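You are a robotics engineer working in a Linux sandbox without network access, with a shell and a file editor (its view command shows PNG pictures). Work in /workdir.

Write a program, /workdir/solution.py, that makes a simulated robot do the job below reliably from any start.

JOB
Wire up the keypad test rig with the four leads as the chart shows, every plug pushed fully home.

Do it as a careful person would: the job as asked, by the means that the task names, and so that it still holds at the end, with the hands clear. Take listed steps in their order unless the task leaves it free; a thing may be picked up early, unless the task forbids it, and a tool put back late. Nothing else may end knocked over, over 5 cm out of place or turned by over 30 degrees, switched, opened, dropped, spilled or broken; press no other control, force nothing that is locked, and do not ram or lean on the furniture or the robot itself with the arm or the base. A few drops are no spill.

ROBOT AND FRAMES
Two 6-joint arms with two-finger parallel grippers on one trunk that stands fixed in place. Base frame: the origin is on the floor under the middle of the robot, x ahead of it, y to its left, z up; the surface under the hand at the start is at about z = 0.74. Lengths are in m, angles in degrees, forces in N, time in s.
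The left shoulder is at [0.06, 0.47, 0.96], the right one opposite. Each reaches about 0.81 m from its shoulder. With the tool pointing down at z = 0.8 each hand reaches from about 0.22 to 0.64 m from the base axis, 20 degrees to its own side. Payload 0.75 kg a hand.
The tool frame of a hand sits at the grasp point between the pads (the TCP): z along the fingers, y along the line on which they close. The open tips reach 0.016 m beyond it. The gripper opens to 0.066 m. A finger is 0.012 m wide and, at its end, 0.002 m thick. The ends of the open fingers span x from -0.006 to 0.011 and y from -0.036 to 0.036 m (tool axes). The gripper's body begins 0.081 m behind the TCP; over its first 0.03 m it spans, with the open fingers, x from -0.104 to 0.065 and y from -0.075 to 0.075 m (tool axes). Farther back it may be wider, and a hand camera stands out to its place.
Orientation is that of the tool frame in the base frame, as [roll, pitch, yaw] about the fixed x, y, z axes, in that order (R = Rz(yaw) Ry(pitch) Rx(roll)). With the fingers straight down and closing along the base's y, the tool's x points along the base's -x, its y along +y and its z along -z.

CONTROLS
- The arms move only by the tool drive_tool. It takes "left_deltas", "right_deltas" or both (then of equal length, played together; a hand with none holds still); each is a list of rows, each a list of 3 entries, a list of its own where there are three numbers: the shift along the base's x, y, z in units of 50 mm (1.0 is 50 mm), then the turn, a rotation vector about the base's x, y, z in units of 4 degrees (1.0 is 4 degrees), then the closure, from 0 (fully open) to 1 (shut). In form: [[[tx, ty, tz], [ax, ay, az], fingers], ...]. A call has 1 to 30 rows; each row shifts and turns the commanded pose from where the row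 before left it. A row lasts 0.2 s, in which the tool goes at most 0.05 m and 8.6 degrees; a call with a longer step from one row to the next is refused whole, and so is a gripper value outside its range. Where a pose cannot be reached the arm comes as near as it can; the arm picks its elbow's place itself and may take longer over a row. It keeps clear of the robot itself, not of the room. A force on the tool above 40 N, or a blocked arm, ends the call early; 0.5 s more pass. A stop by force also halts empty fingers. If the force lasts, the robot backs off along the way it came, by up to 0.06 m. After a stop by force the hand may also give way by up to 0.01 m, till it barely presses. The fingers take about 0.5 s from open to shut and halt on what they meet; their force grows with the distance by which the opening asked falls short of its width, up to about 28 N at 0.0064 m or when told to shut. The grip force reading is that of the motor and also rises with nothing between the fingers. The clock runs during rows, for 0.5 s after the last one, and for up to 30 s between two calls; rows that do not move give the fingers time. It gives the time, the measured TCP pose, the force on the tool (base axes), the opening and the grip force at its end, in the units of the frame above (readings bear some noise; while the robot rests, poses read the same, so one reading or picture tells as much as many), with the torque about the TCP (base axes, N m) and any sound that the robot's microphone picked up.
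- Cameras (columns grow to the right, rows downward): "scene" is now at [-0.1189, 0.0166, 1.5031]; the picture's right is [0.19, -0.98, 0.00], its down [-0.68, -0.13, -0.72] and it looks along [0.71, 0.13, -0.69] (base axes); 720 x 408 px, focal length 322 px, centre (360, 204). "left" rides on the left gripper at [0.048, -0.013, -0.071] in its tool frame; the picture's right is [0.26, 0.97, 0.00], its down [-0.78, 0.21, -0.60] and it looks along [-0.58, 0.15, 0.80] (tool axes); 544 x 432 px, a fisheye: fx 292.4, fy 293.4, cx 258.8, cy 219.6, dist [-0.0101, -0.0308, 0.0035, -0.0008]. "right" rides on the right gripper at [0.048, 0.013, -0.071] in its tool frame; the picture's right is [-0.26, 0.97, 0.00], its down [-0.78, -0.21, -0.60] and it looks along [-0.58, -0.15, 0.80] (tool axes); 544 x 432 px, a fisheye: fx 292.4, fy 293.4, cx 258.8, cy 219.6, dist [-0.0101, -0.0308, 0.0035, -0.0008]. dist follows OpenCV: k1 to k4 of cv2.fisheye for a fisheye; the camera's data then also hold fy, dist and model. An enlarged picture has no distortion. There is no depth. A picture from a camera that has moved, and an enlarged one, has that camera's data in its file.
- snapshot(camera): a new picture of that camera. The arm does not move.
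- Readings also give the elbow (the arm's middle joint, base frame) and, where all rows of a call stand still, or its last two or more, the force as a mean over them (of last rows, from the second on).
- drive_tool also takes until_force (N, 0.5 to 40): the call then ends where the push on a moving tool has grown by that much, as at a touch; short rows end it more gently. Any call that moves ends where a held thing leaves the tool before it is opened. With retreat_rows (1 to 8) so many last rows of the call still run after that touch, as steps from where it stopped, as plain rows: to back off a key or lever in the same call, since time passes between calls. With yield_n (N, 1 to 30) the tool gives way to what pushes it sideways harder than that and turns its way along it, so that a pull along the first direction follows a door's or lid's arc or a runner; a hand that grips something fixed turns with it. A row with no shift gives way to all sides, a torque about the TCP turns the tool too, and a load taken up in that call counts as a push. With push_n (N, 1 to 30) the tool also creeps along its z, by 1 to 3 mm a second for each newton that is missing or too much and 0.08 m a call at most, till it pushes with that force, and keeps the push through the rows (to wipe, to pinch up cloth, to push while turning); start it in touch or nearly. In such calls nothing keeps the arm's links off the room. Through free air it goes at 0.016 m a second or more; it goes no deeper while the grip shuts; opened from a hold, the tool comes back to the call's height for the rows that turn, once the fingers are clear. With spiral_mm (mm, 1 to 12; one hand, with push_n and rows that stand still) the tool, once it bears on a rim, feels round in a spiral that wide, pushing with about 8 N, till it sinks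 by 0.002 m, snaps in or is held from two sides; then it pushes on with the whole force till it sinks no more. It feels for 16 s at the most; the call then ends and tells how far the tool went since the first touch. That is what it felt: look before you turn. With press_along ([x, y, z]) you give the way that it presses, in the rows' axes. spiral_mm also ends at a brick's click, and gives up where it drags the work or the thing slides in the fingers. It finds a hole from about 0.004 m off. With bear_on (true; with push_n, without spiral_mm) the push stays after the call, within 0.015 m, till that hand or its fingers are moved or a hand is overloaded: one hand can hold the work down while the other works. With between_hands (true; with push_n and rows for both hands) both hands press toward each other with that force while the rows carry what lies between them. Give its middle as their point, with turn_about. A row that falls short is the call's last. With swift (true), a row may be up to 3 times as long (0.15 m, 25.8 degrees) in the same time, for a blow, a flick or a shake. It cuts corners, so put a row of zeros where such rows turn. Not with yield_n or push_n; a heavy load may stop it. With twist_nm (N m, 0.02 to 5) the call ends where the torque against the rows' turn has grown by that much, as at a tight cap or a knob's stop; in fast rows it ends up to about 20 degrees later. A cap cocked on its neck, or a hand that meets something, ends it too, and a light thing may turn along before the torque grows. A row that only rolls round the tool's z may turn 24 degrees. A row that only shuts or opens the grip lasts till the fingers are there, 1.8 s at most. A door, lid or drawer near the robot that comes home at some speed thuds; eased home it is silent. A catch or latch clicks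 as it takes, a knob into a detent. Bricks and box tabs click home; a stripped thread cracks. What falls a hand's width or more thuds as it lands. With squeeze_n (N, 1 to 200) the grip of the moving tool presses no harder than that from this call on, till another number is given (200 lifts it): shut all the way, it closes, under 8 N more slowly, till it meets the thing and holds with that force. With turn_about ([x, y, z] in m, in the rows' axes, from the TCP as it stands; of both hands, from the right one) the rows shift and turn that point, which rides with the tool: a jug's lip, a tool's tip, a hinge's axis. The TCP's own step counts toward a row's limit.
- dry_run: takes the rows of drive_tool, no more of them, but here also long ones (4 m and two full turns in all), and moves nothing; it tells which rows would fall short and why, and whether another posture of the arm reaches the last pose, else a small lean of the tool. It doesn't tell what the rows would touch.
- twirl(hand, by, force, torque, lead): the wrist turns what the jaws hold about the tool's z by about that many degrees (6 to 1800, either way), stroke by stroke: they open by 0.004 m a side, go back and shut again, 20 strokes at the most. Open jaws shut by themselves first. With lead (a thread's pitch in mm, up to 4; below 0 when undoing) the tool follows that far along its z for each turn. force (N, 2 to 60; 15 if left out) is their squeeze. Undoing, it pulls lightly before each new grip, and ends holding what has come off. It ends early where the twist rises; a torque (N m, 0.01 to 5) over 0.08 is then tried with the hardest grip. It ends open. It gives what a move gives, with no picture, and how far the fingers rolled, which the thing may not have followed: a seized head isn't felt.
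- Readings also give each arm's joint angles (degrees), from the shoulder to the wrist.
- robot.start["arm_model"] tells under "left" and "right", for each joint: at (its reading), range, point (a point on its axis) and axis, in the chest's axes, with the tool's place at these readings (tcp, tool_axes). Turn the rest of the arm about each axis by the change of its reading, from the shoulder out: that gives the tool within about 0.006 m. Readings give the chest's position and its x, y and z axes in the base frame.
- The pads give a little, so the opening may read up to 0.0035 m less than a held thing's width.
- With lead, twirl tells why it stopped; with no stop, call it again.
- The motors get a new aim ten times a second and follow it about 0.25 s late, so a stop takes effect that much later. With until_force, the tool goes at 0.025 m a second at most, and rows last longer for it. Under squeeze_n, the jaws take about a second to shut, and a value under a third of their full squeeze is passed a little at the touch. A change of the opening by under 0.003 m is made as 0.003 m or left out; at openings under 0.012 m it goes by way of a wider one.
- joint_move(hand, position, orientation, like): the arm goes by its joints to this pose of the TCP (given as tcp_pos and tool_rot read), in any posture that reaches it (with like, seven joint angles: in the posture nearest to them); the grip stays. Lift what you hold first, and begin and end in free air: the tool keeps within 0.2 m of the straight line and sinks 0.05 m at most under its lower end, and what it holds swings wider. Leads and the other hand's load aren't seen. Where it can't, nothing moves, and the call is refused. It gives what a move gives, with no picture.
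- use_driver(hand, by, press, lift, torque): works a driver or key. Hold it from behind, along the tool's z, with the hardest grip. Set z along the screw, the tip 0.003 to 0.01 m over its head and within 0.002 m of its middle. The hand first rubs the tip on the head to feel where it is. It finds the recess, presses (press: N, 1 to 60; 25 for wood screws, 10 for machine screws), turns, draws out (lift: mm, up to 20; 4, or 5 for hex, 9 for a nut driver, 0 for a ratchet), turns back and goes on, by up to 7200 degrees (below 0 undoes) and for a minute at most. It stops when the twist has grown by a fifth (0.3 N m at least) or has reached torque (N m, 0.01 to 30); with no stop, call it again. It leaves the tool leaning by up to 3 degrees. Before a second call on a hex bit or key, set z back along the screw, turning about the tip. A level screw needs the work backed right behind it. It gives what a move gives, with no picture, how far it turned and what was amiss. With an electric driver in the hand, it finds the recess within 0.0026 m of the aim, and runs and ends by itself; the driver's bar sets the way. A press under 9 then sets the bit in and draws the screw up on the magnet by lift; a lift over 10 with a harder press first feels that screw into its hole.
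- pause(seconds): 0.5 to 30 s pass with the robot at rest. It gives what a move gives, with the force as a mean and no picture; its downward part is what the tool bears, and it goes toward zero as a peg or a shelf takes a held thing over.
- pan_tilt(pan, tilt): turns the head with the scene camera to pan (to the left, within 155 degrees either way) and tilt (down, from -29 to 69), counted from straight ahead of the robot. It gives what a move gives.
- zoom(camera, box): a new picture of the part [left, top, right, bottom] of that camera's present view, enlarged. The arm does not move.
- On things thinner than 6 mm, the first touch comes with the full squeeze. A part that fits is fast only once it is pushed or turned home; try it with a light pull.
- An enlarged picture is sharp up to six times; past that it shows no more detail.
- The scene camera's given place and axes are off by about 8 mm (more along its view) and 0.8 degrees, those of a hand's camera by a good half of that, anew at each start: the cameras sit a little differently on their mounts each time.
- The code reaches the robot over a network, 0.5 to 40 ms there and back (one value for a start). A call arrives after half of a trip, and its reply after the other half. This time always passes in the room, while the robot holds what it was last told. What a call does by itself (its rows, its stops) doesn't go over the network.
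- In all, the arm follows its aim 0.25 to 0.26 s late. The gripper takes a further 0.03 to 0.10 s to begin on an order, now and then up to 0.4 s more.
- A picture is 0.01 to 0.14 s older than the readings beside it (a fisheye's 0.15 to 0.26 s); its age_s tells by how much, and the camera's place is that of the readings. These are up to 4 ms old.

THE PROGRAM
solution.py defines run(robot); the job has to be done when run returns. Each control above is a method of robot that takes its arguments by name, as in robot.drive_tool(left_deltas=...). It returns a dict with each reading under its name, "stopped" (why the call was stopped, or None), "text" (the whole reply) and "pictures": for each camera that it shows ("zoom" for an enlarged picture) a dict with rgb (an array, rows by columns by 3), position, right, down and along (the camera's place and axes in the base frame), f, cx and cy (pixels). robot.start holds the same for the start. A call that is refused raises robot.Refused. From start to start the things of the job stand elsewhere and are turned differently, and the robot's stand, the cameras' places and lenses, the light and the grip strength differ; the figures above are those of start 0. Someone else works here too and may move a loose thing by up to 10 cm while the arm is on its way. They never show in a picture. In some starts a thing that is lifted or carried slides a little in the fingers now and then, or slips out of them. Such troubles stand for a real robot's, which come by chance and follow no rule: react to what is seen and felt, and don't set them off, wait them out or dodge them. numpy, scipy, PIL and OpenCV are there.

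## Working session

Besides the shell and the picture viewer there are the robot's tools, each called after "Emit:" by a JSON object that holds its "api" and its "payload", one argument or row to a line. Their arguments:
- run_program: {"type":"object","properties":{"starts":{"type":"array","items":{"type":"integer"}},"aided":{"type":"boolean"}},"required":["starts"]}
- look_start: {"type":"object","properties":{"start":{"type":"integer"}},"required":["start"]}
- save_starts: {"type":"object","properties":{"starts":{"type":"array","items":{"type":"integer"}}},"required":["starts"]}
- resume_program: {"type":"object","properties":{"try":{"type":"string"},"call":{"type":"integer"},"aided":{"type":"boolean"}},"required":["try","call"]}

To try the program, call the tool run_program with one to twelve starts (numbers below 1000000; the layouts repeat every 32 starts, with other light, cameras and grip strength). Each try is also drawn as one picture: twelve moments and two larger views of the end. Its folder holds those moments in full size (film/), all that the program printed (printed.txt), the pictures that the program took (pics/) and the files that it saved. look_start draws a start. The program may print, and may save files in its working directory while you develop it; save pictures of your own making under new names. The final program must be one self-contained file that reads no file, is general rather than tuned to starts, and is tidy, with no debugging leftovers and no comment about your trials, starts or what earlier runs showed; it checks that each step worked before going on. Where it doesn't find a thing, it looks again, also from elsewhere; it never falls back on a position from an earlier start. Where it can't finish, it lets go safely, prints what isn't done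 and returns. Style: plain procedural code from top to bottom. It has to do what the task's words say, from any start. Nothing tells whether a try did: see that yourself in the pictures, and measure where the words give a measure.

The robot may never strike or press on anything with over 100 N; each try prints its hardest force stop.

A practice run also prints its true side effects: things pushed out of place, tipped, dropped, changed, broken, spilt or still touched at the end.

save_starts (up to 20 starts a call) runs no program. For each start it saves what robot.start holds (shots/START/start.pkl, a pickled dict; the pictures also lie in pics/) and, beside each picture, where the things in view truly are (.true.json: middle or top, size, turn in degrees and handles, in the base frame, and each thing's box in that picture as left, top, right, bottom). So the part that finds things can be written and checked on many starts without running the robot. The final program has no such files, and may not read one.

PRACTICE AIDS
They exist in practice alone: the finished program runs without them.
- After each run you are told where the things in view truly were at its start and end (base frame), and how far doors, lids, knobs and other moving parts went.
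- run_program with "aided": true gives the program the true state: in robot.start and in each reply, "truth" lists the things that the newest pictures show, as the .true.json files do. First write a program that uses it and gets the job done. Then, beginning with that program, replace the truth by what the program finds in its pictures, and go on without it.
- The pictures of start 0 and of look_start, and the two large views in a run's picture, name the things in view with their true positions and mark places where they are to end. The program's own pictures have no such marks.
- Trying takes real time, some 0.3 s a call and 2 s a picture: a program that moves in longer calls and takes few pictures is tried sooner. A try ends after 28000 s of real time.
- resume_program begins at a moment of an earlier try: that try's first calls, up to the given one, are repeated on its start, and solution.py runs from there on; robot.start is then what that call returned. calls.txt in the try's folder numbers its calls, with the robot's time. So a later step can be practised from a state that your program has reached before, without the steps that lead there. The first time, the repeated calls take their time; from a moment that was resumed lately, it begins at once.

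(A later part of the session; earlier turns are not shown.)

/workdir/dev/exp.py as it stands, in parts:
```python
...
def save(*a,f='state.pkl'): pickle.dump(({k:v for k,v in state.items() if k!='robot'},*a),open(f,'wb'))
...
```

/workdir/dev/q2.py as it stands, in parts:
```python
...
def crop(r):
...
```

Emit:
{"api": "run_program", "payload": {
  "starts": [16,17,18,19,20,21,22,23,24,25,26,27]
}}

```text
start 16: the program ran to its end; ended at 902 s after 632 calls; force stops 0; side effects: none; picture: runs/080_start16/film.png
truly, at the start (base frame, m): red lead middle [0.5, 0.081, 0.743]; red plug middle [0.501, 0.262, 0.746], turned 0.0 degrees; red plug middle [0.5, -0.101, 0.746], turned 180.0 degrees; yellow lead middle [0.44, 0.14, 0.743]; yellow plug middle [0.483, 0.375, 0.746], turned -10.0 degrees; yellow plug middle [0.397, -0.094, 0.746], turned 168.0 degrees; green lead middle [0.385, 0.063, 0.745]; green plug middle [0.316, 0.284, 0.746], turned 26.0 degrees; green plug middle [0.359, -0.163, 0.746], turned 160.0 degrees; blue lead middle [0.374, 0.186, 0.742]; blue plug middle [0.398, 0.442, 0.746], turned -3.0 degrees; blue plug middle [0.301, -0.058, 0.746], turned -178.0 degrees
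truly, at the end (base frame, m): red lead middle [0.417, -0.042, 0.768]; red plug middle [0.511, -0.013, 0.785], turned -91.0 degrees; red plug middle [0.511, -0.104, 0.785], turned -90.0 degrees; yellow lead middle [0.408, 0.252, 0.761]; yellow plug middle [0.512, 0.289, 0.785], turned -90.0 degrees; yellow plug middle [0.512, 0.143, 0.785], turned -90.0 degrees; green lead middle [0.416, 0.167, 0.76]; green plug middle [0.513, 0.237, 0.785], turned -90.0 degrees; green plug middle [0.513, 0.039, 0.785], turned 73.0 degrees; blue lead middle [0.401, 0.249, 0.756]; blue plug middle [0.512, 0.393, 0.784], turned -90.0 degrees; blue plug middle [0.512, 0.091, 0.784], turned -90.0 degrees; top frame middle [0.46, -0.442, 0.761], turned -90.0 degrees; green membrane middle [0.46, -0.53, 0.757], turned -90.0 degrees; parts rest middle [0.46, -0.53, 0.748], turned -90.0 degrees; blue dome sheet middle [0.46, -0.618, 0.759], turned -90.0 degrees

start 17: the program ran to its end; ended at 846 s after 605 calls; force stops 0; side effects: none; picture: runs/080_start17/film.png
truly, at the start (base frame, m): red lead middle [0.42, 0.136, 0.743]; red plug middle [0.433, 0.317, 0.746], turned -4.0 degrees; red plug middle [0.408, -0.045, 0.746], turned 176.0 degrees; yellow lead middle [0.346, 0.096, 0.743]; yellow plug middle [0.359, 0.331, 0.746], turned 3.0 degrees; yellow plug middle [0.299, -0.134, 0.746], turned 175.0 degrees; green lead middle [0.382, 0.168, 0.743]; green plug middle [0.409, 0.406, 0.746], turned -8.0 degrees; green plug middle [0.384, -0.07, 0.746], turned -175.0 degrees; blue lead middle [0.301, 0.094, 0.742]; blue plug middle [0.251, 0.363, 0.746], turned 12.0 degrees; blue plug middle [0.361, -0.173, 0.746], turned -168.0 degrees
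truly, at the end (base frame, m): red lead middle [0.365, 0.049, 0.766]; red plug middle [0.461, 0.087, 0.785], turned -90.0 degrees; red plug middle [0.461, -0.004, 0.785], turned -87.0 degrees; yellow lead middle [0.346, 0.335, 0.761]; yellow plug middle [0.462, 0.389, 0.785], turned -91.0 degrees; yellow plug middle [0.462, 0.243, 0.785], turned -90.0 degrees; green lead middle [0.414, 0.307, 0.779]; green plug middle [0.462, 0.337, 0.785], turned -90.0 degrees; green plug middle [0.463, 0.139, 0.785], turned -91.0 degrees; blue lead middle [0.339, 0.35, 0.758]; blue plug middle [0.462, 0.493, 0.785], turned -90.0 degrees; blue plug middle [0.462, 0.191, 0.785], turned -90.0 degrees; top frame middle [0.41, -0.342, 0.761], turned -90.0 degrees; green membrane middle [0.41, -0.43, 0.757], turned -90.0 degrees; parts rest middle [0.41, -0.43, 0.748], turned -90.0 degrees; blue dome sheet middle [0.41, -0.518, 0.759], turned -90.0 degrees

start 18: the program ran to its end; ended at 910 s after 659 calls; force stops 0; side effects: none; picture: runs/080_start18/film.png
truly, at the start (base frame, m): red lead middle [0.448, 0.126, 0.743]; red plug middle [0.428, 0.307, 0.746], turned 6.0 degrees; red plug middle [0.467, -0.055, 0.746], turned -174.0 degrees; yellow lead middle [0.377, -0.014, 0.743]; yellow plug middle [0.399, 0.223, 0.746], turned -4.0 degrees; yellow plug middle [0.359, -0.252, 0.746], turned 176.0 degrees; green lead middle [0.373, 0.171, 0.744]; green plug middle [0.309, 0.4, 0.746], turned 15.0 degrees; green plug middle [0.424, -0.061, 0.746], turned -169.0 degrees; blue lead middle [0.362, 0.232, 0.742]; blue plug middle [0.39, 0.504, 0.746], turned -6.0 degrees; blue plug middle [0.333, -0.04, 0.746], turned 174.0 degrees
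truly, at the end (base frame, m): red lead middle [0.416, -0.054, 0.764]; red plug middle [0.511, -0.013, 0.785], turned -90.0 degrees; red plug middle [0.511, -0.104, 0.785], turned -89.0 degrees; yellow lead middle [0.396, 0.222, 0.755]; yellow plug middle [0.512, 0.289, 0.785], turned -91.0 degrees; yellow plug middle [0.512, 0.143, 0.785], turned -91.0 degrees; green lead middle [0.414, 0.174, 0.766]; green plug middle [0.513, 0.237, 0.785], turned -90.0 degrees; green plug middle [0.513, 0.039, 0.785], turned 90.0 degrees; blue lead middle [0.397, 0.218, 0.76]; blue plug middle [0.512, 0.393, 0.785], turned -90.0 degrees; blue plug middle [0.512, 0.091, 0.785], turned -90.0 degrees; top frame middle [0.46, -0.442, 0.761], turned -90.0 degrees; green membrane middle [0.46, -0.53, 0.757], turned -90.0 degrees; parts rest middle [0.46, -0.53, 0.748], turned -90.0 degrees; blue dome sheet middle [0.46, -0.618, 0.759], turned -90.0 degrees

start 19: the program ran to its end; ended at 884 s after 605 calls; force stops 1, the hardest at 40 N; side effects: tr green lead b on the floor; picture: runs/080_start19/film.png
truly, at the start (base frame, m): red lead middle [0.462, -0.006, 0.743]; red plug middle [0.458, 0.176, 0.746], turned 1.0 degrees; red plug middle [0.465, -0.187, 0.746], turned -179.0 degrees; yellow lead middle [0.495, 0.187, 0.743]; yellow plug middle [0.484, 0.425, 0.746], turned 0.0 degrees; yellow plug middle [0.509, -0.051, 0.746], turned -176.0 degrees; green lead middle [0.313, 0.021, 0.732]; green plug middle [0.207, 0.108, 0.603], turned 108.0 degrees; green plug middle [0.486, -0.126, 0.746], turned -130.0 degrees; blue lead middle [0.315, 0.202, 0.742]; blue plug middle [0.313, 0.476, 0.746], turned 0.0 degrees; blue plug middle [0.316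, -0.071, 0.746], turned -180.0 degrees
truly, at the end (base frame, m): red lead middle [0.419, -0.042, 0.767]; red plug middle [0.51, -0.012, 0.785], turned -93.0 degrees; red plug middle [0.511, -0.104, 0.785], turned -84.0 degrees; yellow lead middle [0.395, 0.239, 0.763]; yellow plug middle [0.512, 0.29, 0.785], turned -91.0 degrees; yellow plug middle [0.513, 0.143, 0.785], turned -90.0 degrees; green lead middle [0.21, 0.165, 0.045]; green plug middle [0.216, 0.042, 0.056], turned -38.0 degrees; blue lead middle [0.407, 0.253, 0.764]; blue plug middle [0.512, 0.393, 0.785], turned -90.0 degrees; blue plug middle [0.512, 0.091, 0.784], turned -90.0 degrees; top frame middle [0.46, -0.442, 0.761], turned -90.0 degrees; green membrane middle [0.46, -0.53, 0.757], turned -90.0 degrees; parts rest middle [0.46, -0.53, 0.748], turned -90.0 degrees; blue dome sheet middle [0.46, -0.618, 0.759], turned -90.0 degrees
Not done: the green lead is not home in TRIG.
Not done: the green lead is not home in START.

start 20: the program ran to its end; ended at 785 s after 558 calls; force stops 0; side effects: none; picture: runs/080_start20/film.png
truly, at the start (base frame, m): red lead middle [0.469, 0.117, 0.743]; red plug middle [0.458, 0.299, 0.746], turned 3.0 degrees; red plug middle [0.479, -0.064, 0.746], turned -177.0 degrees; yellow lead middle [0.413, 0.169, 0.743]; yellow plug middle [0.442, 0.406, 0.746], turned -7.0 degrees; yellow plug middle [0.384, -0.067, 0.746], turned 173.0 degrees; green lead middle [0.325, 0.021, 0.743]; green plug middle [0.326, 0.259, 0.746], turned 11.0 degrees; green plug middle [0.324, -0.217, 0.746], turned 180.0 degrees; blue lead middle [0.336, 0.031, 0.743]; blue plug middle [0.282, 0.298, 0.746], turned 12.0 degrees;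 blue plug middle [0.395, -0.235, 0.746], turned -168.0 degrees
truly, at the end (base frame, m): red lead middle [0.419, -0.053, 0.763]; red plug middle [0.511, -0.012, 0.785], turned -92.0 degrees; red plug middle [0.511, -0.104, 0.785], turned -90.0 degrees; yellow lead middle [0.403, 0.249, 0.758]; yellow plug middle [0.512, 0.289, 0.785], turned -90.0 degrees; yellow plug middle [0.512, 0.143, 0.785], turned -90.0 degrees; green lead middle [0.403, 0.14, 0.759]; green plug middle [0.513, 0.237, 0.785], turned -90.0 degrees; green plug middle [0.513, 0.039, 0.785], turned -90.0 degrees; blue lead middle [0.392, 0.244, 0.759]; blue plug middle [0.512, 0.393, 0.785], turned -90.0 degrees; blue plug middle [0.512, 0.091, 0.785], turned -90.0 degrees; top frame middle [0.46, -0.442, 0.761], turned -90.0 degrees; green membrane middle [0.46, -0.53, 0.757], turned -90.0 degrees; parts rest middle [0.46, -0.53, 0.748], turned -90.0 degrees; blue dome sheet middle [0.46, -0.618, 0.759], turned -90.0 degrees

start 21: the program ran to its end; ended at 605 s after 461 calls; force stops 0; side effects: none; picture: runs/080_start21/film.png
truly, at the start (base frame, m): red lead middle [0.45, 0.118, 0.743]; red plug middle [0.463, 0.3, 0.746], turned -4.0 degrees; red plug middle [0.437, -0.063, 0.746], turned 176.0 degrees; yellow lead middle [0.372, 0.051, 0.743]; yellow plug middle [0.393, 0.289, 0.746], turned -5.0 degrees; yellow plug middle [0.351, -0.186, 0.746], turned 175.0 degrees; green lead middle [0.35, 0.227, 0.743]; green plug middle [0.336, 0.465, 0.746], turned 4.0 degrees; green plug middle [0.343, -0.011, 0.746], turned 170.0 degrees; blue lead middle [0.307, 0.085, 0.742]; blue plug middle [0.311, 0.358, 0.746], turned -1.0 degrees; blue plug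 middle [0.301, -0.189, 0.746], turned 179.0 degrees
truly, at the end (base frame, m): red lead middle [0.416, -0.007, 0.767]; red plug middle [0.511, -0.054, 0.785], turned -90.0 degrees; red plug middle [0.511, 0.037, 0.785], turned -90.0 degrees; yellow lead middle [0.393, 0.27, 0.76]; yellow plug middle [0.512, 0.339, 0.785], turned -90.0 degrees; yellow plug middle [0.512, 0.193, 0.785], turned -90.0 degrees; green lead middle [0.401, 0.204, 0.762]; green plug middle [0.513, 0.287, 0.785], turned -90.0 degrees; green plug middle [0.513, 0.089, 0.785], turned -89.0 degrees; blue lead middle [0.387, 0.295, 0.759]; blue plug middle [0.512, 0.443, 0.785], turned -90.0 degrees; blue plug middle [0.513, 0.141, 0.785], turned -90.0 degrees; top frame middle [0.46, -0.392, 0.761], turned -90.0 degrees; green membrane middle [0.46, -0.48, 0.757], turned -90.0 degrees; parts rest middle [0.46, -0.48, 0.748], turned -90.0 degrees; blue dome sheet middle [0.46, -0.568, 0.759], turned -90.0 degrees

start 22: the program ran to its end; ended at 779 s after 556 calls; force stops 0; side effects: none; picture: runs/080_start22/film.png
truly, at the start (base frame, m): red lead middle [0.388, 0.12, 0.744]; red plug middle [0.434, 0.295, 0.746], turned -18.0 degrees; red plug middle [0.387, -0.059, 0.746], turned -169.0 degrees; yellow lead middle [0.404, 0.17, 0.743]; yellow plug middle [0.373, 0.406, 0.746], turned 8.0 degrees; yellow plug middle [0.453, -0.062, 0.747], turned -159.0 degrees; green lead middle [0.409, 0.074, 0.744]; green plug middle [0.377, 0.308, 0.746], turned -2.0 degrees; green plug middle [0.457, -0.159, 0.746], turned -169.0 degrees; blue lead middle [0.228, 0.163, 0.742]; blue plug middle [0.228, 0.436, 0.746], turned 0.0 degrees; blue plug middle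 [0.228, -0.11, 0.746], turned 180.0 degrees
truly, at the end (base frame, m): red lead middle [0.365, -0.006, 0.764]; red plug middle [0.461, 0.037, 0.785], turned -90.0 degrees; red plug middle [0.46, -0.053, 0.784], turned -82.0 degrees; yellow lead middle [0.342, 0.266, 0.761]; yellow plug middle [0.462, 0.339, 0.785], turned -90.0 degrees; yellow plug middle [0.462, 0.193, 0.785], turned -90.0 degrees; green lead middle [0.346, 0.198, 0.76]; green plug middle [0.463, 0.287, 0.785], turned -90.0 degrees; green plug middle [0.463, 0.089, 0.785], turned -89.0 degrees; blue lead middle [0.34, 0.288, 0.762]; blue plug middle [0.462, 0.443, 0.785], turned -90.0 degrees; blue plug middle [0.462, 0.141, 0.785], turned -90.0 degrees; top frame middle [0.41, -0.392, 0.761], turned -90.0 degrees; green membrane middle [0.41, -0.48, 0.757], turned -90.0 degrees; parts rest middle [0.41, -0.48, 0.748], turned -90.0 degrees; blue dome sheet middle [0.41, -0.568, 0.759], turned -90.0 degrees

start 23: the program ran to its end; ended at 659 s after 493 calls; force stops 0; side effects: none; picture: runs/080_start23/film.png
truly, at the start (base frame, m): red lead middle [0.468, -0.013, 0.743]; red plug middle [0.463, 0.168, 0.746], turned 1.0 degrees; red plug middle [0.472, -0.195, 0.746], turned -179.0 degrees; yellow lead middle [0.419, 0.193, 0.743]; yellow plug middle [0.433, 0.431, 0.746], turned -3.0 degrees; yellow plug middle [0.405, -0.045, 0.746], turned 177.0 degrees; green lead middle [0.33, 0.036, 0.743]; green plug middle [0.362, 0.272, 0.746], turned 0.0 degrees; green plug middle [0.3, -0.201, 0.746], turned 175.0 degrees; blue lead middle [0.339, 0.024, 0.742]; blue plug middle [0.317, 0.289, 0.746], turned -8.0 degrees; blue plug middle [0.359, -0.245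, 0.746], turned -175.0 degrees
truly, at the end (base frame, m): red lead middle [0.431, -0.04, 0.77]; red plug middle [0.51, -0.012, 0.785], turned -94.0 degrees; red plug middle [0.511, -0.104, 0.785], turned -93.0 degrees; yellow lead middle [0.392, 0.238, 0.763]; yellow plug middle [0.512, 0.289, 0.784], turned -90.0 degrees; yellow plug middle [0.512, 0.144, 0.785], turned -92.0 degrees; green lead middle [0.396, 0.142, 0.76]; green plug middle [0.513, 0.237, 0.785], turned -90.0 degrees; green plug middle [0.513, 0.039, 0.785], turned -91.0 degrees; blue lead middle [0.388, 0.244, 0.762]; blue plug middle [0.512, 0.393, 0.785], turned -90.0 degrees; blue plug middle [0.512, 0.091, 0.785], turned -91.0 degrees; top frame middle [0.46, -0.442, 0.761], turned -90.0 degrees; green membrane middle [0.46, -0.53, 0.757], turned -90.0 degrees; parts rest middle [0.46, -0.53, 0.748], turned -90.0 degrees; blue dome sheet middle [0.46, -0.618, 0.759], turned -90.0 degrees

start 24: the program ran to its end; ended at 863 s after 631 calls; force stops 0; side effects: none; picture: runs/080_start24/film.png
truly, at the start (base frame, m): red lead middle [0.451, 0.022, 0.743]; red plug middle [0.43, 0.202, 0.746], turned 7.0 degrees; red plug middle [0.474, -0.159, 0.746], turned -173.0 degrees; yellow lead middle [0.488, 0.224, 0.743]; yellow plug middle [0.498, 0.462, 0.746], turned -3.0 degrees; yellow plug middle [0.496, -0.014, 0.746], turned -172.0 degrees; green lead middle [0.408, 0.054, 0.743]; green plug middle [0.376, 0.291, 0.746], turned 8.0 degrees; green plug middle [0.438, -0.183, 0.746], turned -173.0 degrees; blue lead middle [0.347, 0.008, 0.742]; blue plug middle [0.303, 0.278, 0.746], turned 9.0 degrees; blue plug middle [0.39, -0.262, 0.746],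 turned -171.0 degrees
truly, at the end (base frame, m): red lead middle [0.415, -0.052, 0.766]; red plug middle [0.51, -0.012, 0.785], turned -93.0 degrees; red plug middle [0.511, -0.104, 0.785], turned -89.0 degrees; yellow lead middle [0.393, 0.217, 0.761]; yellow plug middle [0.512, 0.289, 0.785], turned -90.0 degrees; yellow plug middle [0.512, 0.143, 0.785], turned -90.0 degrees; green lead middle [0.4, 0.154, 0.761]; green plug middle [0.513, 0.237, 0.785], turned -90.0 degrees; green plug middle [0.513, 0.039, 0.785], turned -89.0 degrees; blue lead middle [0.387, 0.242, 0.759]; blue plug middle [0.512, 0.393, 0.785], turned -90.0 degrees; blue plug middle [0.512, 0.091, 0.784], turned -90.0 degrees; top frame middle [0.46, -0.442, 0.761], turned -90.0 degrees; green membrane middle [0.46, -0.53, 0.757], turned -90.0 degrees; parts rest middle [0.46, -0.53, 0.748], turned -90.0 degrees; blue dome sheet middle [0.46, -0.618, 0.759], turned -90.0 degrees

start 25: the program ran to its end; ended at 710 s after 510 calls; force stops 0; side effects: none; picture: runs/080_start25/film.png
truly, at the start (base frame, m): red lead middle [0.432, 0.234, 0.744]; red plug middle [0.41, 0.414, 0.746], turned 12.0 degrees; red plug middle [0.442, 0.053, 0.746], turned -177.0 degrees; yellow lead middle [0.407, 0.282, 0.743]; yellow plug middle [0.458, 0.514, 0.746], turned -14.0 degrees; yellow plug middle [0.34, 0.055, 0.746], turned 165.0 degrees; green lead middle [0.38, 0.181, 0.746]; green plug middle [0.371, 0.419, 0.746], turned -180.0 degrees; green plug middle [0.394, -0.057, 0.746], turned 1.0 degrees; blue lead middle [0.304, 0.106, 0.742]; blue plug middle [0.265, 0.377, 0.746], turned 8.0 degrees; blue plug middle [0.341, -0.165, 0.746], turned -172.0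 degrees
truly, at the end (base frame, m): red lead middle [0.397, -0.048, 0.772]; red plug middle [0.461, 0.037, 0.785], turned -90.0 degrees; red plug middle [0.46, -0.053, 0.785], turned 4.0 degrees; yellow lead middle [0.347, 0.288, 0.763]; yellow plug middle [0.462, 0.339, 0.785], turned -90.0 degrees; yellow plug middle [0.462, 0.193, 0.785], turned -90.0 degrees; green lead middle [0.346, 0.194, 0.762]; green plug middle [0.463, 0.287, 0.785], turned 90.0 degrees; green plug middle [0.463, 0.089, 0.785], turned 90.0 degrees; blue lead middle [0.338, 0.294, 0.761]; blue plug middle [0.462, 0.443, 0.785], turned -90.0 degrees; blue plug middle [0.462, 0.141, 0.785], turned -90.0 degrees; top frame middle [0.41, -0.392, 0.761], turned -90.0 degrees; green membrane middle [0.41, -0.48, 0.757], turned -90.0 degrees; parts rest middle [0.41, -0.48, 0.748], turned -90.0 degrees; blue dome sheet middle [0.41, -0.568, 0.759], turned -90.0 degrees

start 26: the program ran to its end; ended at 1113 s after 787 calls; force stops 2, the hardest at 44 N; side effects: none; picture: runs/080_start26/film.png
truly, at the start (base frame, m): red lead middle [0.498, 0.202, 0.743]; red plug middle [0.487, 0.381, 0.746], turned -2.0 degrees; red plug middle [0.465, 0.036, 0.746], turned 145.0 degrees; yellow lead middle [0.477, 0.045, 0.743]; yellow plug middle [0.498, 0.283, 0.749], turned -6.0 degrees; yellow plug middle [0.455, -0.192, 0.746], turned 177.0 degrees; green lead middle [0.348, 0.138, 0.743]; green plug middle [0.355, 0.377, 0.746], turned -2.0 degrees; green plug middle [0.337, -0.1, 0.746], turned 175.0 degrees; blue lead middle [0.328, 0.029, 0.742]; blue plug middle [0.28, 0.299, 0.746], turned 10.0 degrees; blue plug middle [0.377, -0.24, 0.746], turned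 -170.0 degrees
truly, at the end (base frame, m): red lead middle [0.429, -0.018, 0.782]; red plug middle [0.51, -0.011, 0.785], turned -94.0 degrees; red plug middle [0.511, -0.103, 0.785], turned -92.0 degrees; yellow lead middle [0.482, 0.139, 0.777]; yellow plug middle [0.512, 0.289, 0.785], turned -88.0 degrees; yellow plug middle [0.512, 0.143, 0.784], turned -89.0 degrees; green lead middle [0.394, 0.141, 0.761]; green plug middle [0.513, 0.237, 0.785], turned -90.0 degrees; green plug middle [0.513, 0.04, 0.785], turned -91.0 degrees; blue lead middle [0.389, 0.239, 0.759]; blue plug middle [0.512, 0.393, 0.785], turned -90.0 degrees; blue plug middle [0.512, 0.091, 0.785], turned -90.0 degrees; top frame middle [0.46, -0.442, 0.761], turned -90.0 degrees; green membrane middle [0.46, -0.53, 0.757], turned -90.0 degrees; parts rest middle [0.46, -0.53, 0.748], turned -90.0 degrees; blue dome sheet middle [0.46, -0.618, 0.759], turned -90.0 degrees

start 27: the program ran to its end; ended at 753 s after 547 calls; force stops 0; side effects: none; picture: runs/080_start27/film.png
truly, at the start (base frame, m): red lead middle [0.459, 0.126, 0.743]; red plug middle [0.488, 0.306, 0.746], turned -9.0 degrees; red plug middle [0.429, -0.053, 0.746], turned 171.0 degrees; yellow lead middle [0.456, -0.026, 0.743]; yellow plug middle [0.495, 0.21, 0.746], turned -9.0 degrees; yellow plug middle [0.416, -0.261, 0.746], turned 171.0 degrees; green lead middle [0.311, 0.064, 0.743]; green plug middle [0.352, 0.299, 0.746], turned -17.0 degrees; green plug middle [0.281, -0.173, 0.746], turned 173.0 degrees; blue lead middle [0.335, 0.181, 0.742]; blue plug middle [0.351, 0.454, 0.746], turned -4.0 degrees; blue plug middle [0.316, -0.091, 0.746], turned 176.0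 degrees
truly, at the end (base frame, m): red lead middle [0.417, -0.048, 0.767]; red plug middle [0.511, -0.012, 0.785], turned -91.0 degrees; red plug middle [0.511, -0.104, 0.785], turned -89.0 degrees; yellow lead middle [0.397, 0.191, 0.763]; yellow plug middle [0.512, 0.289, 0.785], turned -90.0 degrees; yellow plug middle [0.512, 0.143, 0.785], turned -89.0 degrees; green lead middle [0.401, 0.156, 0.762]; green plug middle [0.513, 0.237, 0.785], turned -90.0 degrees; green plug middle [0.513, 0.039, 0.785], turned -89.0 degrees; blue lead middle [0.391, 0.236, 0.756]; blue plug middle [0.512, 0.393, 0.785], turned -90.0 degrees; blue plug middle [0.512, 0.091, 0.785], turned -90.0 degrees; top frame middle [0.46, -0.442, 0.761], turned -90.0 degrees; green membrane middle [0.46, -0.53, 0.757], turned -90.0 degrees; parts rest middle [0.46, -0.53, 0.748], turned -90.0 degrees; blue dome sheet middle [0.46, -0.618, 0.759], turned -90.0 degrees
```

```bash
cd /workdir; ls runs | tail -15; ls runs/080_start19; ls runs/080_start19/film runs/080_start19/pics | head -80; cat runs/080_start19/printed.txt; diff solution.py dev/built_080.txt && echo same
```

```text
079_start173
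079_start174
079_start175
080_start16
080_start17
080_start18
080_start19
080_start20
080_start21
080_start22
080_start23
080_start24
080_start25
080_start26
080_start27
calls.txt
film
film.png
pics
printed.txt
solution.py
runs/080_start19/film:
00_0s.png
01_29s.png
02_69s.png
03_104s.png
04_144s.png
05_202s.png
06_289s.png
07_407s.png
08_558s.png
09_664s.png
10_777s.png
11_884s.png

runs/080_start19/pics:
000_left.json
000_left.png
000_right.json
000_right.png
000_scene.json
000_scene.png
005_scene.json
005_scene.png
006_zoom.json
006_zoom.png
007_zoom.json
007_zoom.png
008_zoom.json
008_zoom.png
009_zoom.json
009_zoom.png
010_zoom.json
010_zoom.png
012_zoom.json
012_zoom.png
015_zoom.json
015_zoom.png
017_zoom.json
017_zoom.png
019_zoom.json
019_zoom.png
022_zoom.json
022_zoom.png
024_zoom.json
024_zoom.png
026_zoom.json
026_zoom.png
029_zoom.json
029_zoom.png
031_zoom.json
031_zoom.png
033_zoom.json
033_zoom.png
035_zoom.json
035_zoom.png
038_zoom.json
038_zoom.png
040_zoom.json
040_zoom.png
043_zoom.json
043_zoom.png
045_zoom.json
045_zoom.png
050_zoom.json
050_zoom.png
053_zoom.json
053_zoom.png
055_zoom.json
055_zoom.png
059_zoom.json
059_zoom.png
060_zoom.json
060_zoom.png
064_zoom.json
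064_zoom.png
066_zoom.json
066_zoom.png
068_zoom.json
068_zoom.png
078_zoom.json
Not done: the green lead is not home in TRIG.
Not done: the green lead is not home in START.
same
```

View /workdir/runs/080_start19/film.png

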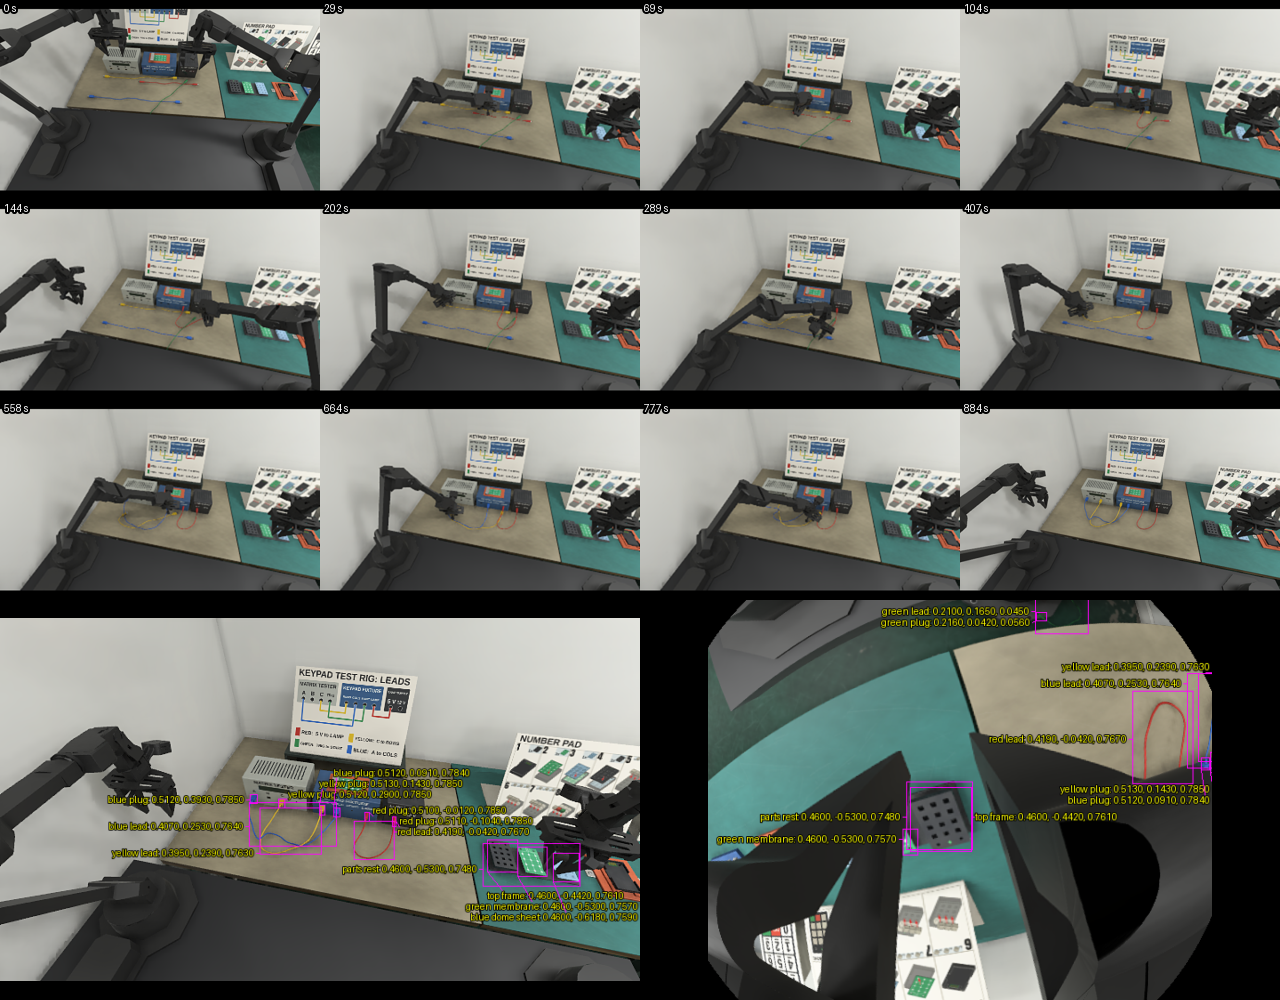

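View /workdir/runs/080_start19/pics/000_scene.png

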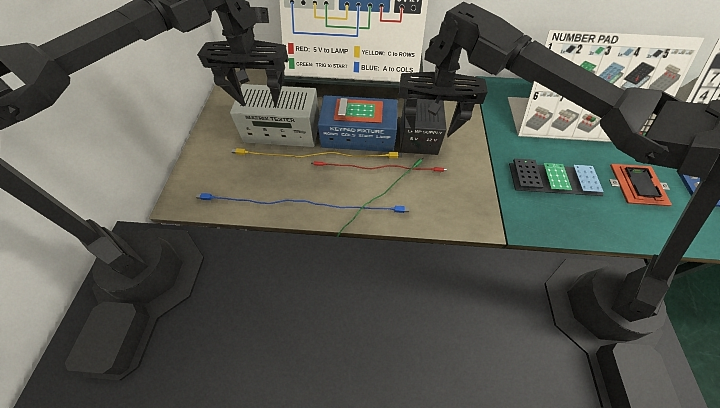

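```bash
cd /workdir; wc -l runs/080_start19/calls.txt; cut -c1-200 runs/080_start19/calls.txt | head -150
```

```text
605 runs/080_start19/calls.txt
1 2.8 s drive_tool
2 5.5 s drive_tool
3 6.7 s pan_tilt
4 6.8 s snapshot
5 6.9 s zoom
6 6.9 s zoom
7 7.0 s zoom
8 7.5 s zoom
9 7.7 s zoom
10 9.8 s drive_tool
11 9.9 s zoom
12 12.7 s drive_tool
13 12.7 s zoom
14 14.6 s drive_tool
15 14.6 s zoom
16 16.7 s drive_tool
17 16.7 s zoom
18 18.2 s drive_tool
19 18.3 s zoom
20 20.7 s drive_tool
21 20.8 s zoom
22 22.3 s drive_tool
23 22.3 s zoom
24 24.4 s drive_tool
25 24.4 s zoom
26 26.0 s drive_tool
27 26.1 s zoom
28 27.8 s drive_tool
29 27.8 s zoom
30 29.4 s drive_tool
31 29.4 s zoom
32 31.2 s drive_tool
33 31.2 s zoom
34 32.8 s drive_tool
35 32.8 s zoom
36 34.6 s drive_tool
37 34.6 s zoom
38 36.2 s drive_tool
39 36.3 s zoom
40 38.6 s drive_tool
41 42.5 s drive_tool
42 46.2 s drive_tool
43 46.3 s zoom
44 48.9 s drive_tool
45 48.9 s zoom
46 50.6 s drive_tool
47 50.7 s zoom
48 52.9 s drive_tool
49 55.9 s drive_tool
50 55.9 s zoom
51 56.0 s zoom
52 63.5 s drive_tool
53 65.2 s drive_tool
54 65.2 s zoom
55 66.7 s drive_tool
56 66.7 s zoom
57 68.0 s drive_tool
58 68.0 s zoom
59 69.2 s drive_tool
60 70.4 s drive_tool
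61 71.7 s drive_tool
62 73.6 s drive_tool
63 75.6 s drive_tool
64 76.9 s drive_tool
65 79.3 s drive_tool
66 79.3 s zoom
67 81.3 s drive_tool
68 85.7 s drive_tool
69 88.2 s drive_tool
70 89.5 s drive_tool
71 89.6 s zoom
72 91.0 s drive_tool
73 92.3 s drive_tool
74 93.5 s drive_tool
75 93.5 s zoom
76 94.8 s drive_tool
77 95.9 s drive_tool
78 97.0 s drive_tool
79 97.1 s zoom
80 97.9 s drive_tool
81 98.6 s drive_tool
82 99.4 s drive_tool
83 100.1 s drive_tool
84 100.9 s drive_tool
85 101.6 s drive_tool
86 102.4 s drive_tool
87 103.1 s drive_tool
88 103.8 s drive_tool
89 104.6 s drive_tool
90 105.3 s drive_tool
91 106.1 s drive_tool
92 106.8 s drive_tool
93 107.6 s drive_tool
94 108.3 s drive_tool
95 109.0 s drive_tool
96 109.8 s drive_tool
97 110.6 s drive_tool
98 111.4 s drive_tool
99 113.9 s drive_tool
100 115.7 s drive_tool
101 118.0 s drive_tool
102 122.2 s drive_tool
103 122.2 s zoom
104 122.3 s zoom
105 122.3 s zoom
106 129.9 s drive_tool
107 131.7 s drive_tool
108 131.7 s zoom
109 133.2 s drive_tool
110 133.2 s zoom
111 134.4 s drive_tool
112 134.5 s zoom
113 135.7 s drive_tool
114 136.9 s drive_tool
115 138.4 s drive_tool
116 140.4 s drive_tool
117 141.7 s drive_tool
118 144.0 s drive_tool
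119 144.1 s zoom
120 148.5 s drive_tool
121 151.0 s drive_tool
122 152.6 s drive_tool
123 152.6 s zoom
124 153.8 s drive_tool
125 155.0 s drive_tool
126 156.1 s drive_tool
127 156.1 s zoom
128 157.3 s drive_tool
129 158.5 s drive_tool
130 159.6 s drive_tool
131 159.7 s zoom
132 160.5 s drive_tool
133 161.2 s drive_tool
134 162.0 s drive_tool
135 162.7 s drive_tool
136 163.5 s drive_tool
137 164.2 s drive_tool
138 164.9 s drive_tool
139 165.7 s drive_tool
140 166.4 s drive_tool
141 167.2 s drive_tool
142 167.9 s drive_tool
143 168.7 s drive_tool
144 169.4 s drive_tool
145 170.2 s drive_tool
146 170.9 s drive_tool
147 171.6 s drive_tool
148 172.4 s drive_tool
149 173.1 s drive_tool
150 174.1 s drive_tool
```

```bash
cd /workdir; python -c "
from PIL import Image
fs=['01_29s','04_144s','05_202s','06_289s','07_407s','08_558s']
ims=[Image.open(f'runs/080_start19/film/{f}.png') for f in fs]
print(ims[0].size)
w,h=ims[0].size
ims=[i.crop((int(w*.15),int(h*.3),int(w*.85),int(h*.95))).resize((840,440)) for i in ims]
m=Image.new('RGB',(1680,1320))
for k,i in enumerate(ims): m.paste(i,((k%2)*840,(k//2)*440))
m.save('/tmp/a.png')"; awk 'NR>150 && NR<330' runs/080_start19/calls.txt | grep -v drive_tool | tr '\n' ';'; ls runs/080_start19/pics | grep png | tr '\n' ' '
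```

```text
(640, 400)
155 184.1 s zoom;156 184.2 s zoom;157 184.2 s zoom;160 191.7 s zoom;162 193.0 s zoom;167 199.5 s zoom;173 207.2 s zoom;188 236.6 s zoom;189 236.7 s zoom;190 236.8 s zoom;193 244.1 s zoom;195 245.5 s zoom;200 251.9 s zoom;208 265.8 s zoom;209 265.9 s zoom;210 266.0 s zoom;214 278.6 s zoom;216 279.9 s zoom;221 286.4 s zoom;227 294.3 s zoom;234 304.4 s zoom;240 318.2 s zoom;241 318.3 s zoom;242 318.4 s zoom;246 331.7 s zoom;248 333.1 s zoom;253 339.5 s zoom;270 378.8 s zoom;271 379.0 s zoom;272 379.1 s zoom;275 386.6 s zoom;277 388.2 s zoom;282 394.6 s zoom;296 418.1 s zoom;297 418.3 s zoom;298 418.4 s zoom;301 425.4 s zoom;303 427.0 s zoom;308 433.4 s zoom;322 457.0 s zoom;323 457.2 s zoom;324 457.2 s zoom;326 463.8 s snapshot;329 470.0 s zoom;000_left.png 000_right.png 000_scene.png 005_scene.png 006_zoom.png 007_zoom.png 008_zoom.png 009_zoom.png 010_zoom.png 012_zoom.png 015_zoom.png 017_zoom.png 019_zoom.png 022_zoom.png 024_zoom.png 026_zoom.png 029_zoom.png 031_zoom.png 033_zoom.png 035_zoom.png 038_zoom.png 040_zoom.png 043_zoom.png 045_zoom.png 050_zoom.png 053_zoom.png 055_zoom.png 059_zoom.png 060_zoom.png 064_zoom.png 066_zoom.png 068_zoom.png 078_zoom.png 085_zoom.png 090_zoom.png 094_zoom.png 123_zoom.png 124_zoom.png 125_zoom.png 129_zoom.png 131_zoom.png 133_zoom.png 141_zoom.png 147_zoom.png 151_zoom.png 155_zoom.png 182_zoom.png 183_zoom.png 184_zoom.png 188_zoom.png 190_zoom.png 195_zoom.png 202_zoom.png 219_zoom.png 220_zoom.png 221_zoom.png 225_zoom.png 227_zoom.png 232_zoom.png 241_zoom.png 242_zoom.png 243_zoom.png 248_zoom.png 250_zoom.png 255_zoom.png 262_zoom.png 269_zoom.png 276_zoom.png 277_zoom.png 278_zoom.png 283_zoom.png 285_zoom.png 290_zoom.png 309_zoom.png 310_zoom.png 311_zoom.png 315_zoom.png 317_zoom.png 322_zoom.png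 337_zoom.png 338_zoom.png 339_zoom.png 342_zoom.png 344_zoom.png 350_zoom.png 365_zoom.png 366_zoom.png 367_zoom.png 369_left.png 372_zoom.png 374_zoom.png 376_zoom.png 385_zoom.png 389_zoom.png 393_zoom.png 397_zoom.png 414_zoom.png 415_zoom.png 416_zoom.png 420_zoom.png 422_zoom.png 424_zoom.png 431_zoom.png 435_zoom.png 439_zoom.png 444_zoom.png 461_zoom.png 462_zoom.png 463_zoom.png 465_left.png 469_left.png 471_left.png 474_zoom.png 476_zoom.png 481_zoom.png 496_zoom.png 497_zoom.png 498_zoom.png 501_zoom.png 503_zoom.png 505_zoom.png 514_zoom.png 521_zoom.png 525_zoom.png 529_zoom.png 544_zoom.png 547_zoom.png 549_zoom.png 551_zoom.png 553_zoom.png 574_zoom.png 575_zoom.png 576_zoom.png 579_zoom.png 581_zoom.png 587_zoom.png 602_zoom.png 603_zoom.png 604_zoom.png 607_zoom.png 609_zoom.png 611_zoom.png 620_zoom.png 624_zoom.png 628_zoom.png 632_zoom.png 649_zoom.png 650_zoom.png 651_zoom.png 653_left.png 656_left.png 658_left.png 660_zoom.png 
```

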